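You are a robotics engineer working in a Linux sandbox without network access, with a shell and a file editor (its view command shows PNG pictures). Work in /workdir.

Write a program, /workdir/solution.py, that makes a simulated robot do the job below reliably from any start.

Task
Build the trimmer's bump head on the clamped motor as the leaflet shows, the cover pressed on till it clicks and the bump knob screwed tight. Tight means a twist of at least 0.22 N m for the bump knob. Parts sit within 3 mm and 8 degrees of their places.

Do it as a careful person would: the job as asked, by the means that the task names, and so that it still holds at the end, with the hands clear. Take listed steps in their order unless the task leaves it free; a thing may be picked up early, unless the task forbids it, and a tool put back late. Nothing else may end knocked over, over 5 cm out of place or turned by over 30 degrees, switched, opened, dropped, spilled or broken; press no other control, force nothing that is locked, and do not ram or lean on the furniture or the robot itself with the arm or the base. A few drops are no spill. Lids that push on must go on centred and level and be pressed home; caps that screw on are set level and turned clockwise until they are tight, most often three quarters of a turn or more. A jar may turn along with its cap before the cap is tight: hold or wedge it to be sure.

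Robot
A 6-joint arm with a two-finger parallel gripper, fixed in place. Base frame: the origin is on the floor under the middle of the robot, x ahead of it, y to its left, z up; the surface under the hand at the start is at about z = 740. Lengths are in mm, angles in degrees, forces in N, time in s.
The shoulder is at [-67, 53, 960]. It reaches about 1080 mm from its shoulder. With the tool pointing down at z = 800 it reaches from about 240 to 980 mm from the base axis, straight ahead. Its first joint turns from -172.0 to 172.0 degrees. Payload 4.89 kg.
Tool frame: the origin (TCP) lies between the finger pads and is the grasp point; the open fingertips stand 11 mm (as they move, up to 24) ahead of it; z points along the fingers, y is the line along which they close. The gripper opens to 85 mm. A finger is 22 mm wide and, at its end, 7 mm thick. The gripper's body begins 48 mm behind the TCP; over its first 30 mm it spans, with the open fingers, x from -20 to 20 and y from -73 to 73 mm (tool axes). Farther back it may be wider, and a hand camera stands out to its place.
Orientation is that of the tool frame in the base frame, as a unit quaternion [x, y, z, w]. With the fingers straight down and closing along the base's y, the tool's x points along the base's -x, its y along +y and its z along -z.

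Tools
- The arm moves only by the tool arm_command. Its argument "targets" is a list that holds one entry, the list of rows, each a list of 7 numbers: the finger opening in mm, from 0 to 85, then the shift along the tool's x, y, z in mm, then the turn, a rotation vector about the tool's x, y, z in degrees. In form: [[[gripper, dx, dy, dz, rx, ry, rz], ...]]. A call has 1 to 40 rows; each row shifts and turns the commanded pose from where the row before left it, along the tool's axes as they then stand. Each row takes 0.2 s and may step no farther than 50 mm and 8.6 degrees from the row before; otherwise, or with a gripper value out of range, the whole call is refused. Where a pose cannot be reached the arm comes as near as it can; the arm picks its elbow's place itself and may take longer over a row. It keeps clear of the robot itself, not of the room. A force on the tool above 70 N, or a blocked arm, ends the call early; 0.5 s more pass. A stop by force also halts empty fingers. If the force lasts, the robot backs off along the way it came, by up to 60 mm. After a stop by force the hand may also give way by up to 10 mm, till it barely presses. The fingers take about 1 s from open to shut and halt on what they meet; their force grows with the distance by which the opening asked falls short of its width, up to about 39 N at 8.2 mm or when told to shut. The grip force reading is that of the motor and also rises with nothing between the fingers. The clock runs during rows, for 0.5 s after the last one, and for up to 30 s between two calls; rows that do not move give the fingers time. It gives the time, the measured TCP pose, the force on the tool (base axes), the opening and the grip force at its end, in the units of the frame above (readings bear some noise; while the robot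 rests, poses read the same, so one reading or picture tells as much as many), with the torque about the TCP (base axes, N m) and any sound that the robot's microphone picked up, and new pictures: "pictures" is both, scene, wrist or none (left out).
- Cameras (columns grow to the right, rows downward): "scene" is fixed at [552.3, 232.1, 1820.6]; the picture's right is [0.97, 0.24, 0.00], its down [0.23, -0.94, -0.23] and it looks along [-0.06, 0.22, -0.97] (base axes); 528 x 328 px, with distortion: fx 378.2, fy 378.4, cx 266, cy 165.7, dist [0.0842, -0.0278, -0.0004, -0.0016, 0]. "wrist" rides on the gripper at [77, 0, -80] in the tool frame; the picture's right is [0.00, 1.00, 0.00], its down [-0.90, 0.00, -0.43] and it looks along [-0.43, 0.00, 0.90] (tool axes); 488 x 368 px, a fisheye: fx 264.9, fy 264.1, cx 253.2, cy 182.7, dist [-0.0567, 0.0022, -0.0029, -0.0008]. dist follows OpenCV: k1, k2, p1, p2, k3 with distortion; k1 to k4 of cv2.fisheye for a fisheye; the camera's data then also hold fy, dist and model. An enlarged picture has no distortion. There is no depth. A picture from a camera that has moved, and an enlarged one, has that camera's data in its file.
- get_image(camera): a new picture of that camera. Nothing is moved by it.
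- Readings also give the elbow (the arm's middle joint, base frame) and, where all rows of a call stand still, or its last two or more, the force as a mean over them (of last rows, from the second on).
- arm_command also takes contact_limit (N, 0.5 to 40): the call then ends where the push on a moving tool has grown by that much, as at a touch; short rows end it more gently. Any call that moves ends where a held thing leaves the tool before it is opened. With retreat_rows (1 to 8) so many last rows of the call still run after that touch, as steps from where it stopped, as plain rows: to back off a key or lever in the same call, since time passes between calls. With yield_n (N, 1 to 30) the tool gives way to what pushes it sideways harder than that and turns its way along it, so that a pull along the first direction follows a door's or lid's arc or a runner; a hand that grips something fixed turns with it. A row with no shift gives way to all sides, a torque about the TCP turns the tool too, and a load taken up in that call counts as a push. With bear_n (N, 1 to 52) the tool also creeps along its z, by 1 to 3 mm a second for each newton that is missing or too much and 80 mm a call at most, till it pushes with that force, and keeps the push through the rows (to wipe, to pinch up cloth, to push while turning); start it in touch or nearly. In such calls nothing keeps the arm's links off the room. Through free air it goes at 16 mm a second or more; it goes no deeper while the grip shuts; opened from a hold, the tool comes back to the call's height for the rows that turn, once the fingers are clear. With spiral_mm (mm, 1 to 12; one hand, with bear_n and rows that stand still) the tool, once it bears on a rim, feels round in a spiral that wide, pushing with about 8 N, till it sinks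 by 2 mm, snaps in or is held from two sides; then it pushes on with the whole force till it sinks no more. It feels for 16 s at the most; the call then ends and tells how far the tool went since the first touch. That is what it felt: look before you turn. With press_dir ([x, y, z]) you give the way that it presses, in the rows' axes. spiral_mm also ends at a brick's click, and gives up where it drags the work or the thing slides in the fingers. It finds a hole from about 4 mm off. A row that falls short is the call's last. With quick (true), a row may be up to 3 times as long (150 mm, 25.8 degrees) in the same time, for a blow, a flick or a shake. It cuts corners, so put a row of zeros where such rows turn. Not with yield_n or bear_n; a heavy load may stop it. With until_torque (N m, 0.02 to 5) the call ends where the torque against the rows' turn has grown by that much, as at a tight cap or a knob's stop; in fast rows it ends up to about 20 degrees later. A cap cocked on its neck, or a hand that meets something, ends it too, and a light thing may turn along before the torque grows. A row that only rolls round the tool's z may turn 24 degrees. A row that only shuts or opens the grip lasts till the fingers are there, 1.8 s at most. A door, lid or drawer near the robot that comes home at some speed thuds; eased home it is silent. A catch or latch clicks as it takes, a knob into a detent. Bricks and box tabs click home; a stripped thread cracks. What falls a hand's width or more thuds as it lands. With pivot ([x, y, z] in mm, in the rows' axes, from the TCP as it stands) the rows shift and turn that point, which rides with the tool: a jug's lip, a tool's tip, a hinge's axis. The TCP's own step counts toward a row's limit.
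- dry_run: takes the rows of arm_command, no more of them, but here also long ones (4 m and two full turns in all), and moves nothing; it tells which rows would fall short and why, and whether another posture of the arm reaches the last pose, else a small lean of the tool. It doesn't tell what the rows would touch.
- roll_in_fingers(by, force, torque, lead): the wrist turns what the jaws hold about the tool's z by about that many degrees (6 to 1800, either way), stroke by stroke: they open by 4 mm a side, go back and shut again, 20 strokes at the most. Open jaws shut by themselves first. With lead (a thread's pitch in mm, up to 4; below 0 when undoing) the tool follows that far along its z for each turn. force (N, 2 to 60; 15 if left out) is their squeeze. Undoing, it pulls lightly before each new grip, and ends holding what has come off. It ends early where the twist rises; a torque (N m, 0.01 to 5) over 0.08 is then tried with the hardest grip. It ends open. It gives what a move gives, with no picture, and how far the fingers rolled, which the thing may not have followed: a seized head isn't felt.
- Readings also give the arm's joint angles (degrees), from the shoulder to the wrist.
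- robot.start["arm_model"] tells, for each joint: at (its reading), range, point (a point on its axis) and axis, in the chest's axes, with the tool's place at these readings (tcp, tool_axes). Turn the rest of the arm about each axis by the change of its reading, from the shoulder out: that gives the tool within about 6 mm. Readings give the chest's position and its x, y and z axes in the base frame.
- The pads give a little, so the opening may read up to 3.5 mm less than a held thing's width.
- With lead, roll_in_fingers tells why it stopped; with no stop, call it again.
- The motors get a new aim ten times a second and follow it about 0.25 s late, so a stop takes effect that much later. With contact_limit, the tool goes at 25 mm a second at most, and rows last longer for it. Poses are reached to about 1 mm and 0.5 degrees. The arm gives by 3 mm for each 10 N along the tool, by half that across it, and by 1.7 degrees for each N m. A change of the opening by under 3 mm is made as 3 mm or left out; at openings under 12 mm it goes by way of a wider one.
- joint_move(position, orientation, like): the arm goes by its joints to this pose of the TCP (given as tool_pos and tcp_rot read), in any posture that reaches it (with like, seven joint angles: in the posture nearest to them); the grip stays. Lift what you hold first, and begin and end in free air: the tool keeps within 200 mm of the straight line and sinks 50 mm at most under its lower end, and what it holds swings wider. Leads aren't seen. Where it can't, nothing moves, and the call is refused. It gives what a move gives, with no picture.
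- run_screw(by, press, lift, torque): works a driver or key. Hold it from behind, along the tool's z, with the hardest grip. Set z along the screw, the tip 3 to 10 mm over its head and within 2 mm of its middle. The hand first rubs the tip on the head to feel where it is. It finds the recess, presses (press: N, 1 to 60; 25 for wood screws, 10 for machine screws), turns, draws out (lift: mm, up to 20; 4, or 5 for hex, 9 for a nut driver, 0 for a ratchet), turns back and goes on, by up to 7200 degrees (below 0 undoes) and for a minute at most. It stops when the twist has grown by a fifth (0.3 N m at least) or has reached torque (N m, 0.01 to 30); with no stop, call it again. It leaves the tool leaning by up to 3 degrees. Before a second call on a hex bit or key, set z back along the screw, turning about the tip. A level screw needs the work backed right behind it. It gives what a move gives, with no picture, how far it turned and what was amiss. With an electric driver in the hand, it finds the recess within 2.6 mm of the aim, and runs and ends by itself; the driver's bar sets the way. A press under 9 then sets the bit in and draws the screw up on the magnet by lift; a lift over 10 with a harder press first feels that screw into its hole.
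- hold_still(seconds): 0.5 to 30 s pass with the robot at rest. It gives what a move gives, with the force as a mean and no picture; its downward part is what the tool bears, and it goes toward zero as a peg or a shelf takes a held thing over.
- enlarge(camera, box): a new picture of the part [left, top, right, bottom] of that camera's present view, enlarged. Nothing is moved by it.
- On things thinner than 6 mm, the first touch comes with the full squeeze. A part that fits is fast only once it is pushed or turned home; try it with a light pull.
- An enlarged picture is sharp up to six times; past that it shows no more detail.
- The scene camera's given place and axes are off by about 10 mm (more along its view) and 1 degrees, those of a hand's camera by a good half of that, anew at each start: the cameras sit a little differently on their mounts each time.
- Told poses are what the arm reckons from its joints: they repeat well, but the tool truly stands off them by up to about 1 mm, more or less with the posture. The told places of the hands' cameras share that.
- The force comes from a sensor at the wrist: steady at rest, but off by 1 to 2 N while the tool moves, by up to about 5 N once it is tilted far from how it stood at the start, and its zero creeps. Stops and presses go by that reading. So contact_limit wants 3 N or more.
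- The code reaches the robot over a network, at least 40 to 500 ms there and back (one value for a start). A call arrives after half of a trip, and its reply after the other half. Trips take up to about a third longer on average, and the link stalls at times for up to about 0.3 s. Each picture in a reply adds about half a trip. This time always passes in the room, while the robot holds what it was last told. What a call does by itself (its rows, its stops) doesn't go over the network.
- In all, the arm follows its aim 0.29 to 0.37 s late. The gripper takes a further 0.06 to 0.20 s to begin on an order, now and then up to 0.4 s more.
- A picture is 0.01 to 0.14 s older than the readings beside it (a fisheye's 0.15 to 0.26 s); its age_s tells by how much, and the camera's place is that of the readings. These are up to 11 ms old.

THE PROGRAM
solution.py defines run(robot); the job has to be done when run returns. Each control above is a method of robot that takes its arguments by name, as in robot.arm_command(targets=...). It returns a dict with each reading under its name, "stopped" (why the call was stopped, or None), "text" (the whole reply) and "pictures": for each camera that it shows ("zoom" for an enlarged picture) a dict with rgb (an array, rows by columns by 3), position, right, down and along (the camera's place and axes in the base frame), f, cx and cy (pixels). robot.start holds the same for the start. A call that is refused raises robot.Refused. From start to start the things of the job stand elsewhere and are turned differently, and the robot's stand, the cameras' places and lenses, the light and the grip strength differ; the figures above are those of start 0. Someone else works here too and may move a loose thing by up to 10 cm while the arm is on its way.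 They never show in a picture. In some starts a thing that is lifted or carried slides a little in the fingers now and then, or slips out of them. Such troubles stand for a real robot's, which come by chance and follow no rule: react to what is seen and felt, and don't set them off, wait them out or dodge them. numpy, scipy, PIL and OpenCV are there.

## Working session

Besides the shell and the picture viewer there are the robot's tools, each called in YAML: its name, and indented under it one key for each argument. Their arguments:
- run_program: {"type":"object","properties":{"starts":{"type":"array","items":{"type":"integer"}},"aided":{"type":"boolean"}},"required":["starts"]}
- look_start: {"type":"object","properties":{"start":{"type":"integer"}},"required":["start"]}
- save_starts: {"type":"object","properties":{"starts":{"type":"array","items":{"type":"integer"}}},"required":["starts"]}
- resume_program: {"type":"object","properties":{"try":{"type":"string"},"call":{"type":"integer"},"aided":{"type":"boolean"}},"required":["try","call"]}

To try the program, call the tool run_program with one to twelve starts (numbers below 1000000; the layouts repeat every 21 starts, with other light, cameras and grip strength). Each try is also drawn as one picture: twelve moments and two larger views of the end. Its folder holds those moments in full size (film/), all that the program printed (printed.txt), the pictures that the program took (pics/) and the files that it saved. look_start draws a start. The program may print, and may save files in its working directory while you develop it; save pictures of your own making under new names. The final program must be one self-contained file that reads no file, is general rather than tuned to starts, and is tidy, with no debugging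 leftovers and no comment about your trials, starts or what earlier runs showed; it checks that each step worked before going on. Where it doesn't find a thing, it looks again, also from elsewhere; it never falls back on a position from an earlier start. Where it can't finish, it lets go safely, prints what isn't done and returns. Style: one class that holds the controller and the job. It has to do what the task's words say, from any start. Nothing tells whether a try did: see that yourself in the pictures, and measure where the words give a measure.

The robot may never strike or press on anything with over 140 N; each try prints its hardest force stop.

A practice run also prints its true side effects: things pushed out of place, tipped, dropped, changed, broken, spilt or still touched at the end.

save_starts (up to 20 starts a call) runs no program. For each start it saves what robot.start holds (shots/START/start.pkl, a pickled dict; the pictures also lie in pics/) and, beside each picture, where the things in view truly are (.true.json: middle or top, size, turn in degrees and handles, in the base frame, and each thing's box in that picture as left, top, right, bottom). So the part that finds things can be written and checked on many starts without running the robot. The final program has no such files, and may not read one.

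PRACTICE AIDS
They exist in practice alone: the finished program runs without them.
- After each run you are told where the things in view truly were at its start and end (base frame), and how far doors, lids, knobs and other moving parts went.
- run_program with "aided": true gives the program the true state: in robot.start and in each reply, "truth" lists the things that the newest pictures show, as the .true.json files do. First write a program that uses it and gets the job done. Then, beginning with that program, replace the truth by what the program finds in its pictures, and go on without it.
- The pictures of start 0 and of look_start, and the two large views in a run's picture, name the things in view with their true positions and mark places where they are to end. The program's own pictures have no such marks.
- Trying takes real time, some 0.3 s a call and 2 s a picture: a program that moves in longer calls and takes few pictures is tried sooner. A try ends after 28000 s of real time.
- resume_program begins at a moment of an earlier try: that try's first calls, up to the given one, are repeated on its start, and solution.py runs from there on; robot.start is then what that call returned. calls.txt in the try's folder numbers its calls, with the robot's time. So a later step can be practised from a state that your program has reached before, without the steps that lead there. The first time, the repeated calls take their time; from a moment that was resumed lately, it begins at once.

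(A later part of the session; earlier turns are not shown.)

```bash
cd /workdir && sed -n 330,780p dev/job.py
```

```text
            points, step = np.vstack([points, self.hull(self.held['kind'], self.held['in_hand'])]), 20.0
        path, heights = self.path(self.tool, goal, step), []
        for T in path:
            T = self.raised(T, TABLE + TALLEST_PART + 10 - self.apply(T, points)[:, 2].min() if self.held else TRAVEL - T[2, 3])
            rise = next((rise for rise in range(0, 250, 10) if self.clearance(self.raised(T, rise), points) > 12), 250)
            heights.append(T[2, 3] + rise)
        heights[0], heights[-1] = max(heights[0], self.tool[2, 3]), max(heights[-1], goal[2, 3])
        rows = np.arange(len(path))
        heights = np.max(heights - 20.0 * np.abs(rows - rows[:, None]), axis=1)
        path = [self.raised(T, height - T[2, 3]) for T, height in zip(path, heights)]
        return self.path(self.tool, path[0], step) + path

    def travel(self, goal, **options):
        if self.apart(self.tool, goal) > 25 or np.linalg.norm(self.turn_of(self.inv(self.tool) @ goal)) > 20:
            self.follow(self.route(goal))
        for _ in range(3):
            if np.linalg.norm((self.tool - goal)[:3, 3]) < 1.5 and np.linalg.norm(self.turn_of(self.inv(self.tool) @ goal)) < 1:
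                return
            if self.move(goal, 25.0, **options):
                break
        if np.linalg.norm((self.tool - goal)[:3, 3]) > 5:
            raise InterruptedError('the arm did not get where it was sent')

    def settle(self, goal):
        """Homes in on the goal; the small hops carry the joints through their dead band."""
        for attempt in range(7):
            self.move(self.raised(goal, 1.2 * (attempt % 2)))
            if self.apart(self.tool, goal) < 0.25 + 0.03 * attempt:
                break

    def jaws(self, opening):
        if opening != self.opening:
            self.opening = float(opening)
            self.send([[0] * 6])
        return self.state['finger_gap']

    # ---------------------------------------------------------------- pictures

    @staticmethod
    def camera_frame(picture):
        T = np.eye(4)
        T[:3, :3] = Rotation.from_matrix(np.array([picture['right'], picture['down'], picture['along']]).T).as_matrix()
        T[:3, 3] = picture['position']
        return T

    def make_view(self, picture, camera):
        return dict(image=cv2.GaussianBlur(np.asarray(picture['rgb'], np.float32), (0, 0), 0.7), camera=camera,
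                    told=self.camera_frame(picture), f=picture['f'], centre=np.array([picture['cx'], picture['cy']]),
                    tool=self.tool, gap=self.state['finger_gap'])

    def camera(self, view):
        return view['told'] @ self.mounts[view['camera']]

    def project(self, view, points):
        q = self.apply(self.inv(self.camera(view)), points)
        return view['centre'] + view['f'] * q[..., :2] / np.maximum(q[..., 2:], 1.0)

    def in_picture(self, view, points):
        pixels = self.project(view, points)
        return ((pixels > 4) & (pixels < np.array(view['image'].shape[1::-1]) - 5)).all(axis=-1)

    def close_up(self, point, radius):
        """An enlarged picture from the hand's camera that holds a ball of this radius round the point."""
        lens = self.fisheye
        q = self.apply(self.inv(self.tool @ self.lens @ self.mounts['wrist']), point)
        angle = np.arctan2(np.hypot(*q[:2]), q[2])
        out = lens['f'] * angle * (1 + lens['dist'][0] * angle ** 2)
        pixel = (lens['cx'], lens['cy']) + out * q[:2] / (np.hypot(*q[:2]) + 1e-9)
        half = np.clip(lens['f'] * np.arctan(radius / np.linalg.norm(q)), 40, 180)
        pixel = np.clip(pixel, half, np.array(lens['rgb'].shape[1::-1]) - half)
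        box = [int(round(v)) for v in (*(pixel - half), *(pixel + half))]
        return self.make_view(self.robot.enlarge(camera='wrist', box=box)['pictures']['zoom'], 'wrist')

    def overview(self, zoom=4):
        """The scene camera's whole view, pieced together from enlarged tiles."""
        scene = self.robot.start['pictures']['scene']
        height, width = scene['rgb'].shape[:2]
        whole = dict(scene, f=zoom * scene['f'], cx=zoom * scene['cx'], cy=zoom * scene['cy'],
                     rgb=np.zeros((zoom * height, zoom * width, 3), np.uint8))
        wide, high = 1.06 * width / zoom, 1.06 * height / zoom
        for left in np.linspace(0, width - wide, zoom):
            for top in np.linspace(0, height - high, zoom):
                box = [int(round(v)) for v in (left, top, left + wide, top + high)]
                tile = self.robot.enlarge(camera='scene', box=box)['pictures']['zoom']
                scale = whole['f'] / tile['f']
                warp = np.array([[scale, 0, whole['cx'] - scale * tile['cx']], [0, scale, whole['cy'] - scale * tile['cy']]])
                cv2.warpAffine(np.asarray(tile['rgb'], np.uint8), warp, (zoom * width, zoom * height), whole['rgb'],
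                               borderMode=cv2.BORDER_TRANSPARENT)
        return self.make_view(whole, 'scene')

    def look_pose(self, point, twist, distance, lean=0.0):
        T = self.upright((0, 0, 0), self.bearing(point) + twist) @ self.frame(turn=(0, lean, 0))
        T[:3, 3] = np.asarray(point) - self.apply(T @ self.lens, (0, 0, distance))
        return T

    def face(self, point, distance, twist=0.0):
        """Points the hand's camera at the point, from the first pose near the wanted one that the arm can safely take."""
        hand = self.hand_points(85)
        for turn in (0, 40, -40, 90, -90):
            for lean in (0, -15, -30, 15):
                goal = self.look_pose(point, twist + turn, distance, lean)
                if self.reachable(goal, hand) and self.clearance(goal, hand) > 12:
                    self.travel(goal)
                    self.jaws(85)
                    return True
        return False

    def plan_view(self, view, centre, half, pixel, z):
        """The picture redrawn as a map of the level plane at z, and the offsets of its rows and columns."""
        steps = np.arange(-round(half / pixel), round(half / pixel) + 1) * pixel
        x, y = np.meshgrid(centre[0] + steps, centre[1] + steps)
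        grid = self.project(view, np.stack([x, y, 0 * x + z], axis=2))
        middle = len(steps) // 2
        shrink = np.linalg.norm(grid[middle, middle + 1] - grid[middle, middle])
        image = cv2.GaussianBlur(view['image'], (0, 0), np.clip(0.45 * shrink, 0.3, 8))
        return self.sample(image, grid), steps

    def table_map(self, view, centre, half):
        """A grid of points on the table, how their colours differ from the wood's, and by how many deviations."""
        plan, steps = self.plan_view(view, centre, half, 2.5, TABLE)
        x, y = np.meshgrid(steps, steps)
        points = np.stack([centre[0] + x, centre[1] + y, 0 * x + TABLE], axis=2)
        seen = self.in_picture(view, points) & (np.hypot(x, y) < half)
        terms = np.stack([(x / half) ** i * (y / half) ** j for i in range(4) for j in range(4 - i)], axis=2)
        colour = np.log(plan + 8)
        cast = np.ptp(colour - np.median(colour[seen], axis=0), axis=2)
        wood = seen & (cast <= np.median(cast[seen]))
        for _ in range(7):
            odd = colour - terms @ np.linalg.lstsq(terms[wood][::5], colour[wood][::5], rcond=None)[0]
            strange = np.sqrt((odd @ self.inv(np.cov(odd[wood].T) + 1.5e-4 * np.eye(3)) * odd).sum(axis=2))
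            wood = seen & (strange < 3)
        return points, odd, strange * seen

    # ---------------------------------------------------------------- finding and measuring

    @staticmethod
    def edge_field(image, grain):
        """The edges' direction at each pixel as cosine and sine of twice their normal's angle; zero where there is none."""
        gx, gy = (cv2.Sobel(np.sqrt(image + 4), -1, *d) / 8 for d in ((1, 0), (0, 1)))
        c, s, energy = (cv2.GaussianBlur(v.sum(axis=2), (0, 0), 0.8) for v in (gx * gx - gy * gy, 2 * gx * gy, gx * gx + gy * gy))
        return c / (energy + grain), s / (energy + grain)

    def search(self, view, kind, centre, half, count=1, yaws=None):
        """The upright poses near the centre at which the picture's edges run most like the thing's outline."""
        edges = self.shapes[kind]['outline']
        radius = np.hypot(edges[:, 0], edges[:, 1]).max()
        pixel = np.clip(radius / 20, 0.5, 2.5)
        size = int(radius / pixel) + 2
        levels = []
        for z in np.unique(edges[:, 2]):
            plan, steps = self.plan_view(view, centre, half + size * pixel, pixel, centre[2] + z)
            levels.append((edges[edges[:, 2] == z], *self.edge_field(plan, 0.12)))
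        if yaws is None:
            yaws = np.arange(0, self.shapes[kind]['period'] or 1, 6.0 if radius > 30 else 10.0)
        best, turn = np.full(plan.shape[:2], -1, np.float32), np.zeros(plan.shape[:2], np.float32)
        for yaw in yaws:
            score, R = 0, self.frame(turn=(0, 0, yaw))
            for level, c, s in levels:
                cells = np.round(self.apply(R, level[:, :3]) / pixel).astype(int) + size
                tx, ty, _ = self.apply(R, level[:, 3:]).T
                for field, weights in ((c, ty * ty - tx * tx), (s, -2 * tx * ty)):
                    kernel = np.zeros((2 * size + 1,) * 2, np.float32)
                    np.add.at(kernel, (cells[:, 1], cells[:, 0]), weights / len(edges))
                    score = score + cv2.filter2D(field, -1, kernel)
            turn[score > best] = yaw
            best = np.maximum(best, score)
        inner = slice(size, -size)
        best, turn, steps = best[inner, inner].copy(), turn[inner, inner], steps[inner]
        found = []
        for _ in range(count):
            row, column = np.unravel_index(best.argmax(), best.shape)
            pose = self.frame((centre[0] + steps[column], centre[1] + steps[row], centre[2]), (0, 0, turn[row, column]))
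            found.append((float(best[row, column]), pose))
            cv2.circle(best, (int(column), int(row)), int(0.4 * size), -1, -1)
        return found

    @staticmethod
    def hidden(shape, points, eye):
        rays = eye - points
        rays /= np.linalg.norm(rays, axis=1, keepdims=True)
        along = np.r_[np.arange(0.6, 10, 0.8), np.arange(10, 120, 1.6)]
        x, y, z = np.moveaxis(points[:, None] + rays[:, None] * along[:, None], 2, 0)
        r, skin = np.hypot(x, y), 0.12
        hit = np.zeros(r.shape, bool)
        for r0, r1, z0, z1 in shape['tubes']:
            hit |= (r > r0 + skin) & (r < r1 - skin) & (z > z0 + skin) & (z < z1 - skin)
        for x0, x1, y0, y1, z0, z1 in shape['boxes']:
            hit |= (x > x0 + skin) & (x < x1 - skin) & (y > y0 + skin) & (y < y1 - skin) & (z > z0 + skin) & (z < z1 - skin)
        return hit.any(axis=1)

    def own_edges(self, view, kind, pose):
        """The edge points that the thing turns towards the camera."""
        shape, eye = self.shapes[kind], self.apply(self.inv(pose), self.camera(view)[:3, 3])
        edges = [shape['edges'], *(shape['under'] if pose[2, 2] < 0.7 else ())]
        for radius, low, high, count in shape['limbs']:
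            for side in (-1, 1):
                angle = np.arctan2(eye[1], eye[0]) + side * np.arccos(min(1.0, radius / (np.hypot(*eye[:2]) + 1e-9)))
                foot = radius * np.cos(angle), radius * np.sin(angle)
                edges.append(self.line((*foot, low), (*foot, high), count))
        edges = np.vstack(edges)
        return edges[~self.hidden(shape, edges[:, :3], eye)]

    def in_sight(self, view, points, others):
        """Which points are in the picture, hidden neither by the other things nor by the fingers."""
        seen, eye = self.in_picture(view, points), self.camera(view)[:3, 3]
        blockers = [(self.shapes[name], T, points) for name, T in others]
        if view['camera'] == 'wrist':
            nearer = eye + (points - eye) * np.minimum(1, 150 / np.linalg.norm(points - eye, axis=1, keepdims=True))
            blockers.append((self.fingers(view['gap']), view['tool'], nearer))
        for body, T, starts in blockers:
            into = self.inv(T)
            seen[seen] = ~self.hidden(body, self.apply(into, starts[seen]), self.apply(into, eye))
        return seen

    def seen_edges(self, view, kind, pose, others=()):
        edges = self.own_edges(view, kind, pose)
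        return edges[self.in_sight(view, self.apply(pose, edges[:, :3]), others)]

    def weighed_edges(self, view, kind, pose, others):
        """The edge points in sight and the share of each in the outline; the shares add up to less than 1 if much is hidden."""
        edges = self.own_edges(view, kind, pose)
        points = self.apply(pose, edges[:, :3])
        pixels, seen = self.project(view, points), self.in_sight(view, points, others)
        shares = 1 / np.exp(-cdist(pixels, pixels, 'sqeuclidean') / (0.03 * pixels.var(axis=0).sum())).sum(axis=1)
        return edges[seen], shares[seen] / max(shares[seen].sum(), 0.55 * shares.sum())

    def trace(self, view, edges, pose):
        """The edge points' pixels, and the tangents and normals there."""
        pixels = self.project(view, self.apply(pose, edges[:, :3]))
        tangent = self.project(view, self.apply(pose, edges[:, :3] + 0.1 * edges[:, 3:])) - pixels
        tangent /= np.linalg.norm(tangent, axis=1, keepdims=True) + 1e-9
        return pixels, tangent, tangent[:, ::-1] * (-1, 1)

    @staticmethod
    def sample(image, pixels):
        return cv2.remap(image, pixels.astype(np.float32), None, cv2.INTER_LINEAR, borderMode=cv2.BORDER_REPLICATE)

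    def match_edges(self, view, edges, pose, span):
        """For each edge point, the clearest step in the picture within span pixels across the edge."""
        pixels, tangent, normal = self.trace(view, edges, pose)
        across = np.arange(-span - 2, span + 2.01, 0.5)
        profile = np.mean([self.sample(view['image'], (pixels + along * tangent)[:, None] + across[:, None] * normal[:, None])
                           for along in (-3, -1.5, 0, 1.5, 3)], axis=0)
        slope = np.linalg.norm(profile[:, 4:] - profile[:, :-4], axis=2) / 2
        left, middle, right, across = slope[:, :-2], slope[:, 1:-1], slope[:, 2:], across[3:-3]
        merit = np.sqrt(middle) * (middle >= left) * (middle > right) * np.exp(-(across / span) ** 2)
        best = np.arange(len(merit)), merit.argmax(axis=1)
        a, b, c = left[best], middle[best], right[best]
        offset = across[best[1]] + 0.25 * np.clip((a - c) / np.minimum(a - 2 * b + c, -1e-6), -2, 2)
        return pixels + offset[:, None] * normal, normal, np.clip((b - 1) / 6, 0, 1) * (merit[best] > 0)

    def fit(self, views, kind, pose, spread, spans=(8, 5, 3, 2), others=(), axes=None, mount_spread=(0,) * 6):
        """Moves the pose till the thing's edges lie on the pictures' edges, and tells the share of them that do.

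        spread is the doubt in the pose's shift and turn along the axes, mount_spread that in the camera's mount.
        """
        sigma = np.array([*spread, *mount_spread], float)
        free, camera = sigma > 0, views[0]['camera']
        mount, values = self.mounts[camera], np.zeros(free.sum())
        axes = pose if axes is None else axes

        def unpack(values):
            v = np.zeros(12)
            v[free] = values
            self.mounts[camera] = mount @ self.frame(v[6:9], v[9:])
            return axes @ self.frame(v[:3], v[3:6]) @ self.inv(axes) @ pose

        def misses(values):
            T = unpack(values)
            return np.concatenate([((self.project(view, self.apply(T, edges[:, :3])) - found) * normal).sum(axis=1)
                                   for view, edges, found, normal, _ in matches])

        for span in spans:
            T = unpack(values)
            seen = [(view, self.seen_edges(view, kind, T, others)) for view in views]
            matches = [(view, edges, *self.match_edges(view, edges, T, span)) for view, edges in seen if len(edges) > 12]
            if not matches:
                return unpack(0 * values), 0.0
            weight, prior = np.concatenate([match[4] for match in matches]), 1 / sigma[free] ** 2
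            for _ in range(4):
                miss = misses(values)
                slopes = np.array([misses(values + 0.01 * e) - miss for e in np.eye(len(values))]).T / 0.01
                w = weight / (max(0.5, span / 5) ** 2 + miss ** 2) / 4
                values = values - np.linalg.solve(slopes.T * w @ slopes + np.diag(prior), slopes.T @ (w * miss) + prior * values)
        quality = float(np.mean((weight > 0.1) * (np.abs(misses(values)) < 1.3)))
        return unpack(values), quality

    def merit(self, view, kind, pose, others):
        """Up to 1 for the picture's edges lying on the part's, and up to 1 more for their running the same way."""
        edges, shares = self.weighed_edges(view, kind, pose, others)
        if len(edges) <= 12:
            return 0.0
        pixels, tangent, normal = self.trace(view, edges, pose)
        found, _, clear = self.match_edges(view, edges, pose, 2)

        def change(way, strip):
            grid = pixels[:, None] + np.linspace(-3, 3, 5)[:, None] * strip[:, None]
            step = self.sample(view['image'], grid + 1.5 * way[:, None]) - self.sample(view['image'], grid - 1.5 * way[:, None])
            return (step.mean(axis=1) ** 2).sum(axis=1)

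        across, along = change(normal, tangent), 4 * change(tangent, normal / 2)
        lying = (clear > 0.1) * (np.linalg.norm(found - pixels, axis=1) < 1.3)
        return float(shares @ (lying + (across - along) / (across + along + 36)))

    def locate(self, view, kind, guesses, doubt, spread, axes=np.eye(4), tries=6):
        """The merit (0 to 2) and pose of the best match, with each guess slid by up to doubt along the axes."""
        others = self.head()
        screens = others if max(doubt) <= 10 else ()
        scale = view['f'] / np.linalg.norm(self.camera(view)[:3, 3] - guesses[0][:3, 3])
        step = max(1.5 / scale, max(doubt) / 24)
        shrink = 1 / (step * scale)
        field = np.dstack(self.edge_field(cv2.resize(view['image'], None, fx=shrink, fy=shrink, interpolation=cv2.INTER_AREA), 0.04))
        grid = np.meshgrid(*[np.arange(-round(half / step), round(half / step) + 1) * step for half in doubt])
        shifts, peaks = np.reshape(grid, (3, -1)).T @ axes[:3, :3].T, []
        for pose in guesses:
            (edges, shares), middle = self.weighed_edges(view, kind, pose, screens), self.middle(kind, pose)
            if len(edges) > 30:
                pixels, _, normal = self.trace(view, edges, pose)
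                moves = shrink * (self.project(view, middle + shifts) - self.project(view, middle))
                wanted = shares[:, None] * np.c_[normal[:, 0] ** 2 - normal[:, 1] ** 2, 2 * normal[:, 0] * normal[:, 1]]
                score = np.tensordot(self.sample(field, shrink * (pixels + 0.5) - 0.5 + moves[:, None]), wanted)
                for _ in range(3):
                    best = score.argmax()
                    peaks.append((score[best], self.frame(shifts[best]) @ pose))
                    score[np.linalg.norm(moves - moves[best], axis=1) < 3.5] = -1
        spans = [span for span in (18, 12, 8, 5, 3) if span < (2 * step + 0.4) * scale] + [2]
        best = 0.0, None
        for _, pose in sorted(peaks, key=lambda peak: -peak[0])[:tries]:
            about = self.frame(self.middle(kind, pose) - axes[:3, 3]) @ axes
            pose = self.fit([view], kind, pose, spread, spans, others, about)[0]
            best = max(best, (self.merit(view, kind, pose, others), pose), key=lambda match: match[0])
        return best

    # ---------------------------------------------------------------- surveying the table

    def park(self, side):
        """Swings the arm out of the scene camera's view of the work."""
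        eye = self.camera_frame(self.robot.start['pictures']['scene'])
        middle = eye[:3, 3] + eye[:3, 2] * (TABLE - eye[2, 3]) / eye[2, 2]
        away = 1 if self.wrap(self.bearing(middle) - self.bearing(eye[:3, 3])) > 0 else -1
        angle = self.bearing(middle) + 50 * away * side
        place = self.shoulder + self.apply(self.frame(turn=(0, 0, angle)), (ELBOW_ROOM, 0, 0))
        self.lift(max(1.0, TRAVEL - self.tool[2, 3]))
        self.move(self.upright((*place[:2], TABLE + 300), angle))
        return middle

    def find_motor(self):
        for side in (1, -1):
            middle = self.park(side)
            view = self.overview()
            score, pose = self.search(view, 'motor', middle, 450)[0]
            pose, quality = self.fit([view], 'motor', pose, (3, 3, 0, 0, 0, 4))
            if score > 0.5:
                self.motor = pose
                return view
        raise RuntimeError('the motor was not found')

    def find_leaflet(self, view):
        yaws = self.yaw_of(self.motor) + np.arange(-45, 46, 1.5)
        score, pose = self.search(view, 'leaflet', self.apply(self.motor, (0, 250, 0)), 250, yaws=yaws)[0]
        self.leaflet = pose if score > 0.65 else None

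    def calibrate(self):
        """Measures the motor's pose and the hand camera's true mount from views all round the motor."""
        self.jaws(85)
        hand, views = self.hand_points(85), []
        for twist, distance, lean in ((0, 260, -10), (30, 230, 0), (70, 230, 0), (115, 225, 0), (90, 260, -25),
                                      (0, 230, -25), (-60, 230, 0), (-115, 225, 0), (-90, 260, 20), (0, 190, 10)):
            goal = self.look_pose(self.apply(self.motor, (0, 0, 45)), twist, distance, lean)
            if not self.reachable(goal, hand) or self.clearance(goal, hand) < 12:
                continue
            self.travel(goal)
            view = self.close_up(self.apply(self.motor, (0, 0, 15)), 90 if views else 130)
            if not views:
                yaws = self.yaw_of(self.motor) + np.arange(-6, 7, 2)
                self.motor = self.search(view, 'motor', self.motor[:3, 3], 60, yaws=yaws)[0][1]
            views.append(view)
            self.refine_motor(views, (16, 10, 6, 3))
            if len(views) > 1:
                views.append(self.close_up(self.apply(self.motor, (0, 0, 90)), 30))
        quality = self.refine_motor(views, (5, 3, 2, 2)) if len(views) > 6 else 0
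        if quality < 0.6:
            raise RuntimeError('the motor could not be measured')
        self.table = self.motor[2, 3]

    def refine_motor(self, views, spans):
        self.motor[2, 3] = TABLE
        self.motor, quality = self.fit(views, 'motor', self.motor, (8, 8, 0.2, 0, 0, 2), spans,
                                       mount_spread=(5, 5, 5, 0.6, 0.6, 0.6))
        return quality

    def prepare(self):
        view = self.find_motor()
        self.find_leaflet(view)
        seen = self.motor.copy()
        self.calibrate()
        self.mounts['scene'] = self.inv(view['told']) @ self.motor @ self.inv(seen) @ view['told']
        self.fit([view], 'motor', self.motor, (0,) * 6, (5, 3, 2), mount_spread=(10, 10, 20, 0.5, 0.5, 1))
        self.find_leaflet(view)
        self.take_stock(view, self.motor[:3, 3], 500)
        self.find_clutter(view)

    def missing(self, kind):
        return sum(name == kind for name, _ in STEPS) > sum(part['kind'] == kind for part in self.loose + self.built)

    def take_stock(self, view, centre, half):
        """Looks on the table round the centre for the parts whose places are not known."""
        centre = (*centre[:2], self.table)
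        points, odd, strange = self.table_map(view, centre, half + 100)
        for kind, size in PARTS.items():
            def likely(pose):
                away = np.hypot(*np.moveaxis(points[..., :2] - pose[:2, 3], 2, 0)) - size['radius']
                body, ring = (away < 0) & (strange > 5), (away > 10) & (away < 22)
                if self.room(pose[None, :3, 3])[0] < 0.5 * size['radius'] or body.sum() <= 0.5 * (away < 0).sum():
                    return False
                if np.hypot(*(pose[:3, 3] - self.shoulder)[:2]) < ELBOW_ROOM - 70:
                    return False
                around = strange[ring][self.room(points[ring]) > 6]
                return np.sum((around > 0) & (around < 7)) > 0.6 * len(around) and np.median(odd[body], axis=0) @ size['tint'] >= 0

            for score, pose in self.search(view, kind, centre, half, 60) if self.missing(kind) else ():
                if score > 0.2 and self.missing(kind) and likely(pose):
                    pose, quality = self.fit([view], kind, pose, (2, 2, 0, 0, 0, 4), (3, 2, 2))
                    self.note(kind, score + quality, pose, ON_TABLE)

    def note(self, kind, merit, pose, needed):
        """Lists a find; it has to be the clearer, the more often the hand has gone to that place in vain."""
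        if merit and merit > needed + 0.15 * sum(np.linalg.norm(self.middle(kind, pose) - place) < 10 for place in self.vain):
            self.loose.append(dict(kind=kind, pose=pose))

    def patches(self, view, centre, half, contrast, margin):
        """The points of each patch that differs from the wood and is not seen through a known thing."""
        points, _, strange = self.table_map(view, centre, half)
        mask = cv2.morphologyEx(np.uint8(strange > contrast), cv2.MORPH_OPEN, np.ones((3, 3))) > 0
        mask[mask] = self.in_sight(view, points[mask], ())
        for z in (0, 10, 20, 35, 50, 70, 90, 110):
            rays = self.camera(view)[:3, 3] - points[mask]
            mask[mask] = self.room(points[mask] + z * rays / rays[:, 2:]) > margin
        count, labels = cv2.connectedComponents(np.uint8(mask))
        return [points[labels == label] for label in range(1, count)]

    def find_clutter(self, view):
        """Maps the large things on the table that are no part of the job."""
        patches = [patch for patch in self.patches(view, self.motor[:3, 3], 650, 9, 15) if len(patch) > 1000]
        self.clutter = cKDTree(np.vstack(patches)[:, :2]) if patches else None

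    def rests(self, kind):
        """The ways in which a part may come to rest: small ones lie flat, large ones may also lean on something."""
        tilts = (0, 90) if kind in SMALL else range(0, 181 if kind in FALLEN else 71, 10)
        spins = dict(eyelet=(0, 90), knob=(0, 15), housing=(0, 45, 90, 135)).get(kind, (0,))
        return [self.frame(turn=(0, tilt, 0)) @ self.frame(turn=(0, 0, spin)) for tilt in tilts for spin in spins if tilt or not spin]
```

```bash
cd /workdir && sed -n 780,1218p dev/job.py
```

```text
        return [self.frame(turn=(0, tilt, 0)) @ self.frame(turn=(0, 0, spin)) for tilt in tilts for spin in spins if tilt or not spin]

    def examine(self, kind, place, doubt, heights=()):
        """Looks from where the hand is for a part that rests near the place, or has its middle at one of these heights."""
        size, best, sag = PARTS[kind], (0.0, None), 0.3 if kind in SMALL else 1
        middle = (*place[:2], np.mean(heights) if len(heights) else place[2] + size['height'] / 2)
        view = self.close_up(middle, 1.3 * size['radius'] + doubt + 6 + 2 * len(heights))
        for rest in self.rests(kind):
            pose = self.resting(kind, place, rest)
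            poses = [self.raised(pose, height - self.middle(kind, pose)[2]) for height in heights] or [pose]
            guesses = [guess for pose in poses for guess in self.turned(kind, pose, range(0, 360, 10))]
            match = self.locate(view, kind, guesses, (doubt, doubt, 0), (2, 2, sag + len(heights) / 2, 3, 3, 4), tries=5 + len(poses))
            best = max(best, match, key=lambda match: match[0])
            if best[0] > CERTAIN:
                break
        self.note(kind, *best, size['stray'])

    def scan(self, kind, place, twist=0.0):
        """Looks over the table round the place with the hand's camera."""
        place, size = (*place[:2], self.table), PARTS[kind]
        if not self.face(place, 310, twist):
            return
        view = self.close_up(place, 200)
        self.take_stock(view, place, 170)
        if not self.missing(kind):
            part = self.listed(kind)[-1]
            self.forget(part)
            self.examine(kind, part['pose'][:3, 3], 8 + size['radius'] / 4)
        patches = [patch for patch in self.patches(view, place, 260, 5, 4) if 0.1 < len(patch) / size['radius'] ** 2 < 4]
        for middle in sorted((patch.mean(axis=0) for patch in patches), key=lambda middle: np.linalg.norm(middle - place))[:6]:
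            if self.missing(kind):
                ray = self.camera(view)[:3, 3] - middle
                self.examine(kind, (*(middle + ray * size['height'] / 2 / ray[2])[:2], self.table), 10 + size['radius'] / 2)

    def look_on_head(self, kind, seat):
        """Looks for a part that has stuck on or above its seat."""
        middle = self.middle(kind, seat)
        if self.face(middle + (0, 0, 12), 220):
            self.examine(kind, middle, 5 if kind in SMALL else 40, middle[2] + np.arange(-8, 41, 8))

    def look_round_head(self, kind, twist):
        """Looks, patch by patch, for a part that lies in the housing or close to the motor."""
        if not self.face(self.apply(self.motor, (0, 0, 30)), 250, twist):
            return
        inside = self.arc(25, 55, 6)[:6 * (kind in SMALL), :3]
        places = self.apply(self.motor, np.vstack([inside, self.arc(68, 2, 10)[:, :3]]))
        view = self.close_up(self.apply(self.motor, (0, 0, 30)), 150)
        for place in places[self.in_sight(view, places + (0, 0, PARTS[kind]['height']), self.head())]:
            if self.missing(kind):
                self.examine(kind, place, 24 if place[2] < TABLE + 20 else 16)

    def survey(self, side):
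        self.park(side)
        self.take_stock(self.overview(), self.motor[:3, 3], 520)

    def listed(self, kind):
        return [part for part in self.loose if part['kind'] == kind]

    def forget(self, part):
        self.loose = [other for other in self.loose if other is not part]

    def looks(self, kind, seat):
        """Takes one look after another for a lost part: along its last way, at the head, then all over the table."""
        first, last = (self.trail or [seat[:3, 3]])[0], (self.trail or [seat[:3, 3]])[-1]
        way, gap = last - first, np.hypot(*(last - self.motor[:3, 3])[:2])
        if self.trail:
            for share in (0.3, 0.9) if np.hypot(*way[:2]) > 120 else (0.5,):
                yield self.scan(kind, first + share * way)
            if gap < 80:
                yield self.look_on_head(kind, seat)
            for twist in (0, 110, -110):
                if twist:
                    yield self.scan(kind, first + 0.6 * way, twist)
                if gap < 200:
                    yield self.look_round_head(kind, twist)
        for side in (1, -1):
            yield self.survey(side)
        places = self.apply(self.motor, [(x, y, 0) for x in range(-400, 401, 200) for y in (-230, -50, 130)])
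        for place in sorted(places, key=lambda place: np.linalg.norm(place - first)):
            yield self.scan(kind, place)

    def find(self, kind, seat):
        looks = self.looks(kind, seat)
        while self.missing(kind):
            if next(looks, StopIteration) is StopIteration:
                raise RuntimeError(f'the {kind} was not found')
        return self.listed(kind)[-1]

    # ---------------------------------------------------------------- taking a part

    def grips(self, kind):
        """Ways to hold a part: the TCP's pose in its frame, the width held, and whether it can be fitted so."""
        part = PARTS[kind]
        if kind == 'housing':
            holds = [(self.frame(turn=(0, 0, at + side)) @ self.frame((0, 45.1, 0), (0, 0, flip)), part['width'], True)
                     for at in range(-45, 46, 15) for side in (0, 180) for flip in (0, 180)]
        elif kind == 'eyelet':
            holds = [(self.frame(turn=(0, 0, at)), part['width'] if at % 180 else 17.0, at % 180 > 0) for at in range(0, 360, 90)]
        else:
            holds = [(self.frame(turn=(0, 0, at)), part['width'], True) for at in range(0, 360, 10)]
        ways = [(0, 0), (6, 0), (6, -7), (6, 7)] if kind in SMALL else [(0, 0)]
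        for (place, width, proper), (tighter, shift) in product(holds, ways):
            for lean in (0, 7, -7, 14, -14, 20, -20, 26, -26, 34, -34, 42, -42):
                sink = 11 * np.sin(np.radians(abs(lean))) if kind in ('collar', 'cover') else 5 * np.sin(np.radians(abs(lean)))
                tips = self.upright((shift, 0, part['tips'] + sink), 0) @ self.frame(turn=(0, lean, 0))
                pose = place @ tips @ self.frame((0.15 * lean, 0, -self.reach(width)))
                fits = proper and not (kind == 'knob' and lean) and not shift
                yield dict(pose=pose, width=width, wide=part['wide'] + width - part['width'] - tighter,
                           cost=0.4 * abs(lean) + 12 * (not fits) + tighter, proper=fits)

    def righting_grips(self, kind, pose):
        """Ways to hold a fallen part across the way that it has to be turned; a small one may be moved by its ends."""
        (offset, height, width, _), up, length = FALLEN[kind], pose[2, :3], PARTS[kind]['height']
        level, ground = np.degrees(np.arctan2(up[1], up[0])), self.hull(kind, pose)[:, 2].min()
        if kind == 'eyelet':
            level, width = 90 * round(level / 90), 17.0 if abs(up[0]) > 0.7 else width
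        turns = range(0, 360, 15) if up[2] < -0.98 else (level, level + 180)
        holds = [(self.upright((0, 0, height), at) @ self.frame((0, side, 0)), width, 0) for at in turns for side in {offset, -offset}]
        if kind in SMALL:
            holds += [(self.frame((0, 0, length / 2), (0, 0, level)) @ self.frame(turn=(side, 0, 0)), length, 25) for side in (90, -90)]
        for (hold, width, cost), lean, shift, margin in product(holds, range(-170, 181, 10), (0, -5, 5), (13, 6)):
            tips = pose @ hold @ self.frame(turn=(0, lean, 0)) @ self.frame((shift, 0, 5))
            slant = np.degrees(np.arccos(np.clip(-tips[2, 2], -1, 1)))
            askew = slant if cost else abs(self.wrap(lean, 180 if kind in SMALL else 360) - 15)
            if slant < 52:
                tips = self.raised(tips, max(0.0, ground + 1.5 + 11 * abs(tips[2, 0]) - tips[2, 3]))
                yield dict(pose=self.inv(pose) @ tips @ self.frame((0, 0, -self.reach(width))), width=width,
                           wide=min(85.0, width + margin), cost=cost + 0.2 * askew + abs(shift) + 13 - margin, proper=False)

    def plan_grip(self, part):
        """The best grip, with the way along which the hand comes: its own axis, but over the head the part's or the plumb line."""
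        kind, pose = part['kind'], part['pose']
        best, hands, low = (np.inf, None), {}, self.hull(kind, pose)[:, 2].min() < TABLE + 20
        plumb = pose[:3, 2] if pose[2, 2] > 0.7 else np.array([0, 0, 1.0])
        fallen = kind in FALLEN and pose[2, 2] < np.cos(np.radians(FALLEN[kind][3] + 15))
        for grip in self.righting_grips(kind, pose) if fallen else self.grips(kind):
            T = pose @ grip['pose']
            cost, way = grip['cost'] + 0.02 * abs(self.twist(T)), -T[:3, 2] if low else plumb
            if grip['wide'] not in hands:
                hands[grip['wide']] = self.hand_points(grip['wide'])
            hand = hands[grip['wide']]
            if cost < best[0] and way[2] > 0.4 and all(self.reachable(self.along(T, way, rise), hand) for rise in (0, 75)):
                room = min(self.clearance(self.along(T, way, rise), hand) for rise in (0, 20, 45))
                cost += 0.3 * max(0, 15 - room) + 4 * max(0, 4 - room) + 10 * max(0, 1 - room)
                best = min(best, (cost, dict(grip, room=room, way=way, low=low)), key=lambda item: item[0])
        if best[1] is None or best[1]['room'] < -3:
            raise InterruptedError('there is no way to take hold of it')
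        return best[1]

    def sight(self, part, doubt):
        """Measures a loose part anew with the hand's camera; false if its place is in sight and it is not there."""
        kind, pose = part['kind'], part['pose']
        view = self.close_up(self.middle(kind, pose), PARTS[kind]['radius'] + doubt + 6)
        free = self.room(self.hull(kind, pose)).min() > 3 and self.hull(kind, pose)[:, 2].min() < self.table + 5
        spread = (2, 2, 0.3 if free or kind in SMALL else 1.5, 3, 3, 4)
        if free and pose[2, 2] > 0.7:
            pose, spread = self.frame((*pose[:2, 3], self.table), (0, 0, self.yaw_of(pose))), (2, 2, 0, 0, 0, 4)
        elif free:
            pose = self.resting(kind, (*self.middle(kind, pose)[:2], self.table), pose)
        merit, pose = self.locate(view, kind, self.turned(kind, pose, range(-84, 91, 6)), (doubt, doubt, 0), spread)
        if merit > EXPECTED:
            poses = self.alike(kind, self.by_its_web(view, pose) if kind == 'eyelet' else pose)
            part['pose'] = min(poses, key=lambda T: np.linalg.norm((T - part['pose'])[:3, :3]) - T[2, 2])
        return merit > EXPECTED or pose is None

    def by_its_web(self, view, pose):
        """An eyelet has the same outline when turned a quarter round its bore; the ends of its web tell the two apart."""
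        other = pose @ self.frame((0, 8.25, 8.25), (90, 0, 0))
        return other if self.merit(view, 'web', other, self.head()) > self.merit(view, 'web', pose, self.head()) + 0.5 else pose

    def approach(self, part):
        """Brings the open fingers right over a part, looking on the way; returns the grip, or None if it is gone."""
        near = False
        for _ in range(6):
            grip, before = self.plan_grip(part), part['pose']
            self.jaws(grip['wide'])
            goal, heights = before @ grip['pose'], self.hull(part['kind'], before)[:, 2]
            tips = max(heights.max() + 10, heights.min() + (0 if near else 70))
            goal = self.along(goal, grip['way'], tips - self.apply(goal, self.hand_points(grip['wide']))[:, 2].min())
            self.travel(goal, **(dict(contact_limit=8) if near else {}))
            if not self.sight(part, 10 if near else 22):
                break
            if near and self.apart(before, part['pose']) < 3 and np.linalg.norm(self.turn_of(self.inv(before) @ part['pose'])) < 10:
                return grip
            near = self.apart(before, part['pose']) < 15
        return None

    def holding(self):
        return abs(self.state['finger_gap'] - self.held['width']) < 3.2 and 'left the tool' not in str(self.state['stopped'])

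    def measure_held(self):
        """Measures how the upright part sits in the fingers, in which it may have slid; false if it is not seen there."""
        kind, pose = self.held['kind'], self.tool @ self.held['in_hand']
        view = self.close_up(self.middle(kind, pose), PARTS[kind]['radius'] + 12)
        axes = self.frame(turn=(0, 0, np.degrees(np.arctan2(self.tool[1, 1], self.tool[0, 1])) - 90))
        spread = (0.6, 1, 1.5, 0.7, 1, 1.5)
        merit, pose = self.locate(view, kind, self.turned(kind, pose, range(-6, 7, 2)), (0, 2, 8), spread, axes, 9)
        if merit and PARTS[kind]['radius'] > 30:
            merit, pose = self.locate(view, kind, self.turned(kind, pose, (0, -2, 2)), (0, 2, 2), spread, axes)
        if merit > EXPECTED:
            self.held['in_hand'] = self.inv(self.tool) @ pose
        return merit > EXPECTED

    def pick(self, part):
        """Tries once to take hold of a loose part and lift it."""
        kind = part['kind']
        self.forget(part)
        self.vain.append(self.middle(kind, part['pose']))
        self.trail = self.trail or self.vain[-1:]
        grip = self.approach(part)
        if grip is None:
            return False
        goal, way = part['pose'] @ grip['pose'], grip['way']
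        self.settle(self.along(goal, way, self.tool[2, 3] - goal[2, 3]))
        self.move(goal, 4.0, contact_limit=6)
        if self.tool[2, 3] > goal[2, 3] + 4.5 or abs(self.jaws(0) - grip['width']) > 3.2:
            self.jaws(grip['wide'])
            self.move(self.along(self.tool, way, 60), 10.0)
            return False
        self.held = dict(grip, kind=kind, in_hand=self.inv(self.tool) @ part['pose'])
        self.trail = [self.vain.pop()]
        if grip['low']:
            self.move(self.along(self.tool, way, 25), 8.0)
        elif self.lift(TABLE + SHAFT_TIP + 8 - self.hull(kind, part['pose'])[:, 2].min(), 4.0, contact_limit=15):
            self.let_go()
            return False
        return True

    def let_go(self, rise=50):
        """Takes the load off, opens the fingers a little and draws them up."""
        push = self.state['contact_force'][2]
        if push > 3:
            self.lift(0.3 * (push - 2), 1.0)
        held, self.held = self.held, None
        self.trail = [(self.tool @ held['in_hand'])[:3, 3]]
        self.jaws(min(85, held['width'] + (5 if held['kind'] == 'eyelet' else 9)))
        self.lift(rise, 10.0)

    def free_place(self, radius):
        places = self.apply(self.motor, [(x, y, 0) for x in range(-300, 301, 20) for y in range(-160, 61, 20)])
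        far = np.linalg.norm((places - self.shoulder)[:, :2], axis=1)
        way = np.linalg.norm(places - self.tool[:3, 3], axis=1)
        return places[np.argmax(np.minimum(self.room(places), radius + 70) - np.maximum(0, far - 800) - 0.02 * way)]

    def set_down(self):
        """Puts the held part on a free place: so near to upright that it rights itself, or else on its side."""
        kind, hand = self.held['kind'], self.hand_points(self.held['wide'])
        in_hand = min(self.alike(kind, self.held['in_hand']), key=lambda T: T[2, 2])
        place, slant = self.free_place(PARTS[kind]['radius']), np.degrees(np.arctan2(in_hand[0, 2], -in_hand[2, 2]))
        steady, away = FALLEN[kind][3] if kind in FALLEN else 30, self.frame((0, 0, -90 if kind == 'cover' else -20))
        options = []
        for tilt in [*range(0, steady + 1, 5), 90, abs(slant)] if abs(in_hand[1, 2]) < 0.7 else [abs(slant)]:
            for heading in range(0, 360, 15):
                lean = slant - np.sign(slant) * tilt
                T = self.upright((0, 0, 0), heading) @ self.frame(turn=(0, lean, 0))
                T = self.resting(kind, place, T @ in_hand) @ self.inv(in_hand)
                if abs(lean) < 74 and self.reachable(T, hand) and self.reachable(T @ away, hand):
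                    room = min(self.clearance(T, hand), self.clearance(T @ away, hand))
                    cost = tilt + 60 * (tilt > steady) + 2 * max(0, abs(lean) - 45) + 0.05 * abs(self.twist(T)) + 8 * max(0, 15 - room)
                    options.append((cost, T))
        if not options:
            raise RuntimeError(f'there is no place for the {kind}')
        goal = min(options, key=lambda option: option[0])[1]
        self.travel(self.raised(goal, 25))
        self.lift(-34, 1.5, contact_limit=5)
        self.let_go(rise=0.1)
        self.move(self.tool @ away, 8.0)
        self.lift(30, 10.0)
        pose = goal @ in_hand
        if pose[2, 2] > np.cos(np.radians(steady + 4)):
            pose = self.resting(kind, place, self.frame(turn=-self.tilt_of(pose[:3, 2])) @ pose)
        self.loose.append(dict(kind=kind, pose=pose))

    # ---------------------------------------------------------------- fitting a part

    def height_over(self, seat):
        return (self.tool @ self.held['in_hand'])[2, 3] - seat[2, 3]

    def hover(self, seat):
        """Holds the part level over its seat; returns the seat, turned as the part is, or None if it is not seen."""
        kind, hand = self.held['kind'], self.hand_points(self.held['width'] + 9)

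        def cost(place):
            T = place @ self.inv(self.held['in_hand'])
            return (1000 * (not self.reachable(self.raised(T, 70), hand)) + abs(self.twist(T))
                    + 10 * max(0, -self.clearance(self.raised(T, 45), hand)))

        seat = min((place for place in self.alike(kind, seat) if place[2, 2] > 0), key=cost)
        over = self.raised(seat, self.motor[2, 3] + (92 if kind == 'eyelet' else SHAFT_TIP + 6) - seat[2, 3])
        self.travel(self.raised(over @ self.inv(self.held['in_hand']), 8))
        if not self.measure_held():
            return None
        self.settle(over @ self.inv(self.held['in_hand']))
        return seat

    def lower(self, seat):
        """Lowers the held part by touch, feeling round where it catches; true once it is seen down on its seat.

        The housing rocks under an eyelet that catches, so each new try with an eyelet begins above the rim.
        """
        kind = self.held['kind']
        slack, rim = dict(cover=5, knob=10).get(kind, 3), 26 if kind == 'eyelet' else 0
        ring = [(radius * np.cos(angle), radius * np.sin(angle), 0) for radius, count in ((0.8, 6), (1.6, 8))
                for angle in np.pi / 2 + np.arange(count) * 2 * np.pi / count]
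        centre, tries = seat, [(0, 0, 0)] * 2 + ring
        while tries:
            shift, before = tries.pop(0), max(self.height_over(seat), rim)
            goal = centre @ self.frame(shift) @ self.inv(self.held['in_hand'])
            if len(tries) <= len(ring):
                self.lift(before + 2.5 - self.height_over(seat), 4.0)
                self.settle(self.raised(goal, before + 2.5))
            self.move(self.raised(goal, -2), 1.2, contact_limit=4.5)
            if self.height_over(seat) < slack:
                self.measure_held()
                pose = self.tool @ self.held['in_hand']
                return self.height_over(seat) < slack and self.apart(pose, seat) < 2.5 and pose[2, 2] > np.cos(np.radians(6))
            if max(self.height_over(seat), rim) < before - 4:
                centre, tries = centre @ self.frame(shift), [(0, 0, 0)] + ring
        return False

    def press_cover(self):
        """Presses the cover down till it clicks."""
        for _ in range(16):
            self.lift(-1.5, 0.5)
            if any(sound in str(self.state.get('heard')) for sound in ('snap', 'click')):
                return True
            if self.state['contact_force'][2] > 48:
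                break
        return False

    def screw_knob(self, seat):
        """Starts the knob on its thread, then turns it stroke by stroke till it is down and tight."""
        pivot = [float(v) for v in self.held['in_hand'][:2, 3]] + [0.0]
        self.send([[0] * 6] * 3, bear_n=5)
        self.send([[0, 0, 0, 0, 0, 8]] * 16, bear_n=5, until_torque=KNOB_SNUG, pivot=pivot)
        self.let_go(rise=0.1)
        grip = self.upright((*seat[:2, 3], seat[2, 3] + PARTS['knob']['tips'] + self.reach(46)), self.bearing(seat[:3, 3]))
        tight = False
        for _ in range(8):
            rise = np.clip(self.tool[2, 3] - 0.8 - grip[2, 3], 0, 8)
            self.jaws(60)
            self.settle(self.raised(grip, rise))
            self.state = self.robot.roll_in_fingers(by=720, force=20, torque=KNOB_SNUG, lead=KNOB_PITCH)
            self.opening = self.state['finger_gap']
            tight = bool(self.state['stopped'] or not rise) and self.tighten_knob(grip)
            if tight:
                break
        self.lift(50, 10.0)
        return tight

    def tighten_knob(self, grip):
        """Turns the knob on with the hardest grip; true once it has twice borne well over the twist asked for."""
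        self.settle(grip @ self.frame(turn=(0, 0, -60)))
        self.state = self.robot.hold_still(seconds=0.5)
        zero, borne = self.state['torque'][2], 0
        self.jaws(0)
        for _ in range(30):
            self.send([[0, 0, 0, 0, 0, 2]] * 2)
            borne += self.state['torque'][2] - zero > KNOB_TIGHT
            if borne == 2:
                break
        self.jaws(60)
        return borne == 2

    def inspect(self, kind, seat):
        """The part's measured pose if it is seen at its seat, else None."""
        for twist in (0, 70, -70):
            if self.face(self.middle(kind, seat), 200, twist):
                view = self.close_up(self.middle(kind, seat), PARTS[kind]['radius'] + 10)
                merit, pose = self.locate(view, kind, self.turned(kind, seat, range(-15, 16, 3)), (3.5, 3.5, 0), (1, 1, 1, 1, 1, 2))
                if merit > EXPECTED and np.linalg.norm((pose - seat)[:3, 3]) < 2.8:
                    return pose
        return None

    def put_on(self, kind, seat):
        """Fits the held part and lets it go; false if it would not go home."""
        for _ in range(2):
            place = self.hover(seat)
            if place is None:
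                break
            if self.lower(place):
                if kind == 'knob':
                    return self.screw_knob(seat)
                if kind != 'cover' or self.press_cover():
                    self.let_go()
                    return True
            self.lift(self.motor[2, 3] + SHAFT_TIP + 8 - seat[2, 3] - self.height_over(seat), 5.0)
        return False

    def attempt(self, kind, seat):
        """Fetches the part and tries to fit it: true if it is on, false if it would not go, None if it did not come to that."""
        if self.held:
            self.set_down()
        part = self.find(kind, seat)
        if kind not in ('cover', 'knob') and np.linalg.norm((part['pose'] - seat)[:3, 3]) < 2.8:
            self.forget(part)
            return True
        return self.put_on(kind, seat) if self.pick(part) and self.held['proper'] else None

    def install(self, kind, seat):
        misfits = 0
        for _ in range(16):
            try:
                fitted = self.attempt(kind, seat)
                pose = self.inspect(kind, seat) if fitted else None
                if pose is not None:
                    self.built.append(dict(kind=kind, pose=pose))
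                    self.trail, self.vain = [], []
                    return
                misfits += fitted is not None
            except InterruptedError as trouble:
                print(f'Trouble with the {kind}: {trouble}.')
                self.lift(20, 10.0)
            if misfits > 3:
                break
        raise RuntimeError(f'the {kind} could not be fitted')

    def seat_of(self, kind, place):
        if kind in ('eyelet', 'cover'):
            housing = self.built[0]['pose']
            return self.frame((*housing[:2, 3], self.motor[2, 3]), (0, 0, self.yaw_of(housing))) @ self.frame(place)
        return self.motor @ self.frame(place)

    def build(self):
        try:
            self.prepare()
            for kind, place in STEPS:
                self.install(kind, self.seat_of(kind, place))
        except (RuntimeError, InterruptedError, self.robot.Refused) as trouble:
            print(f'Stopped: {trouble}. Not done:', ', '.join(kind for kind, _ in STEPS[len(self.built):]))
            with suppress(RuntimeError, InterruptedError, self.robot.Refused):
                if self.held:
                    self.set_down()
        self.held = None
        self.lift(max(20.0, TRAVEL + 30 - self.tool[2, 3]), 20.0)


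def run(robot):
    BumpHeadBuilder(robot).build()
```

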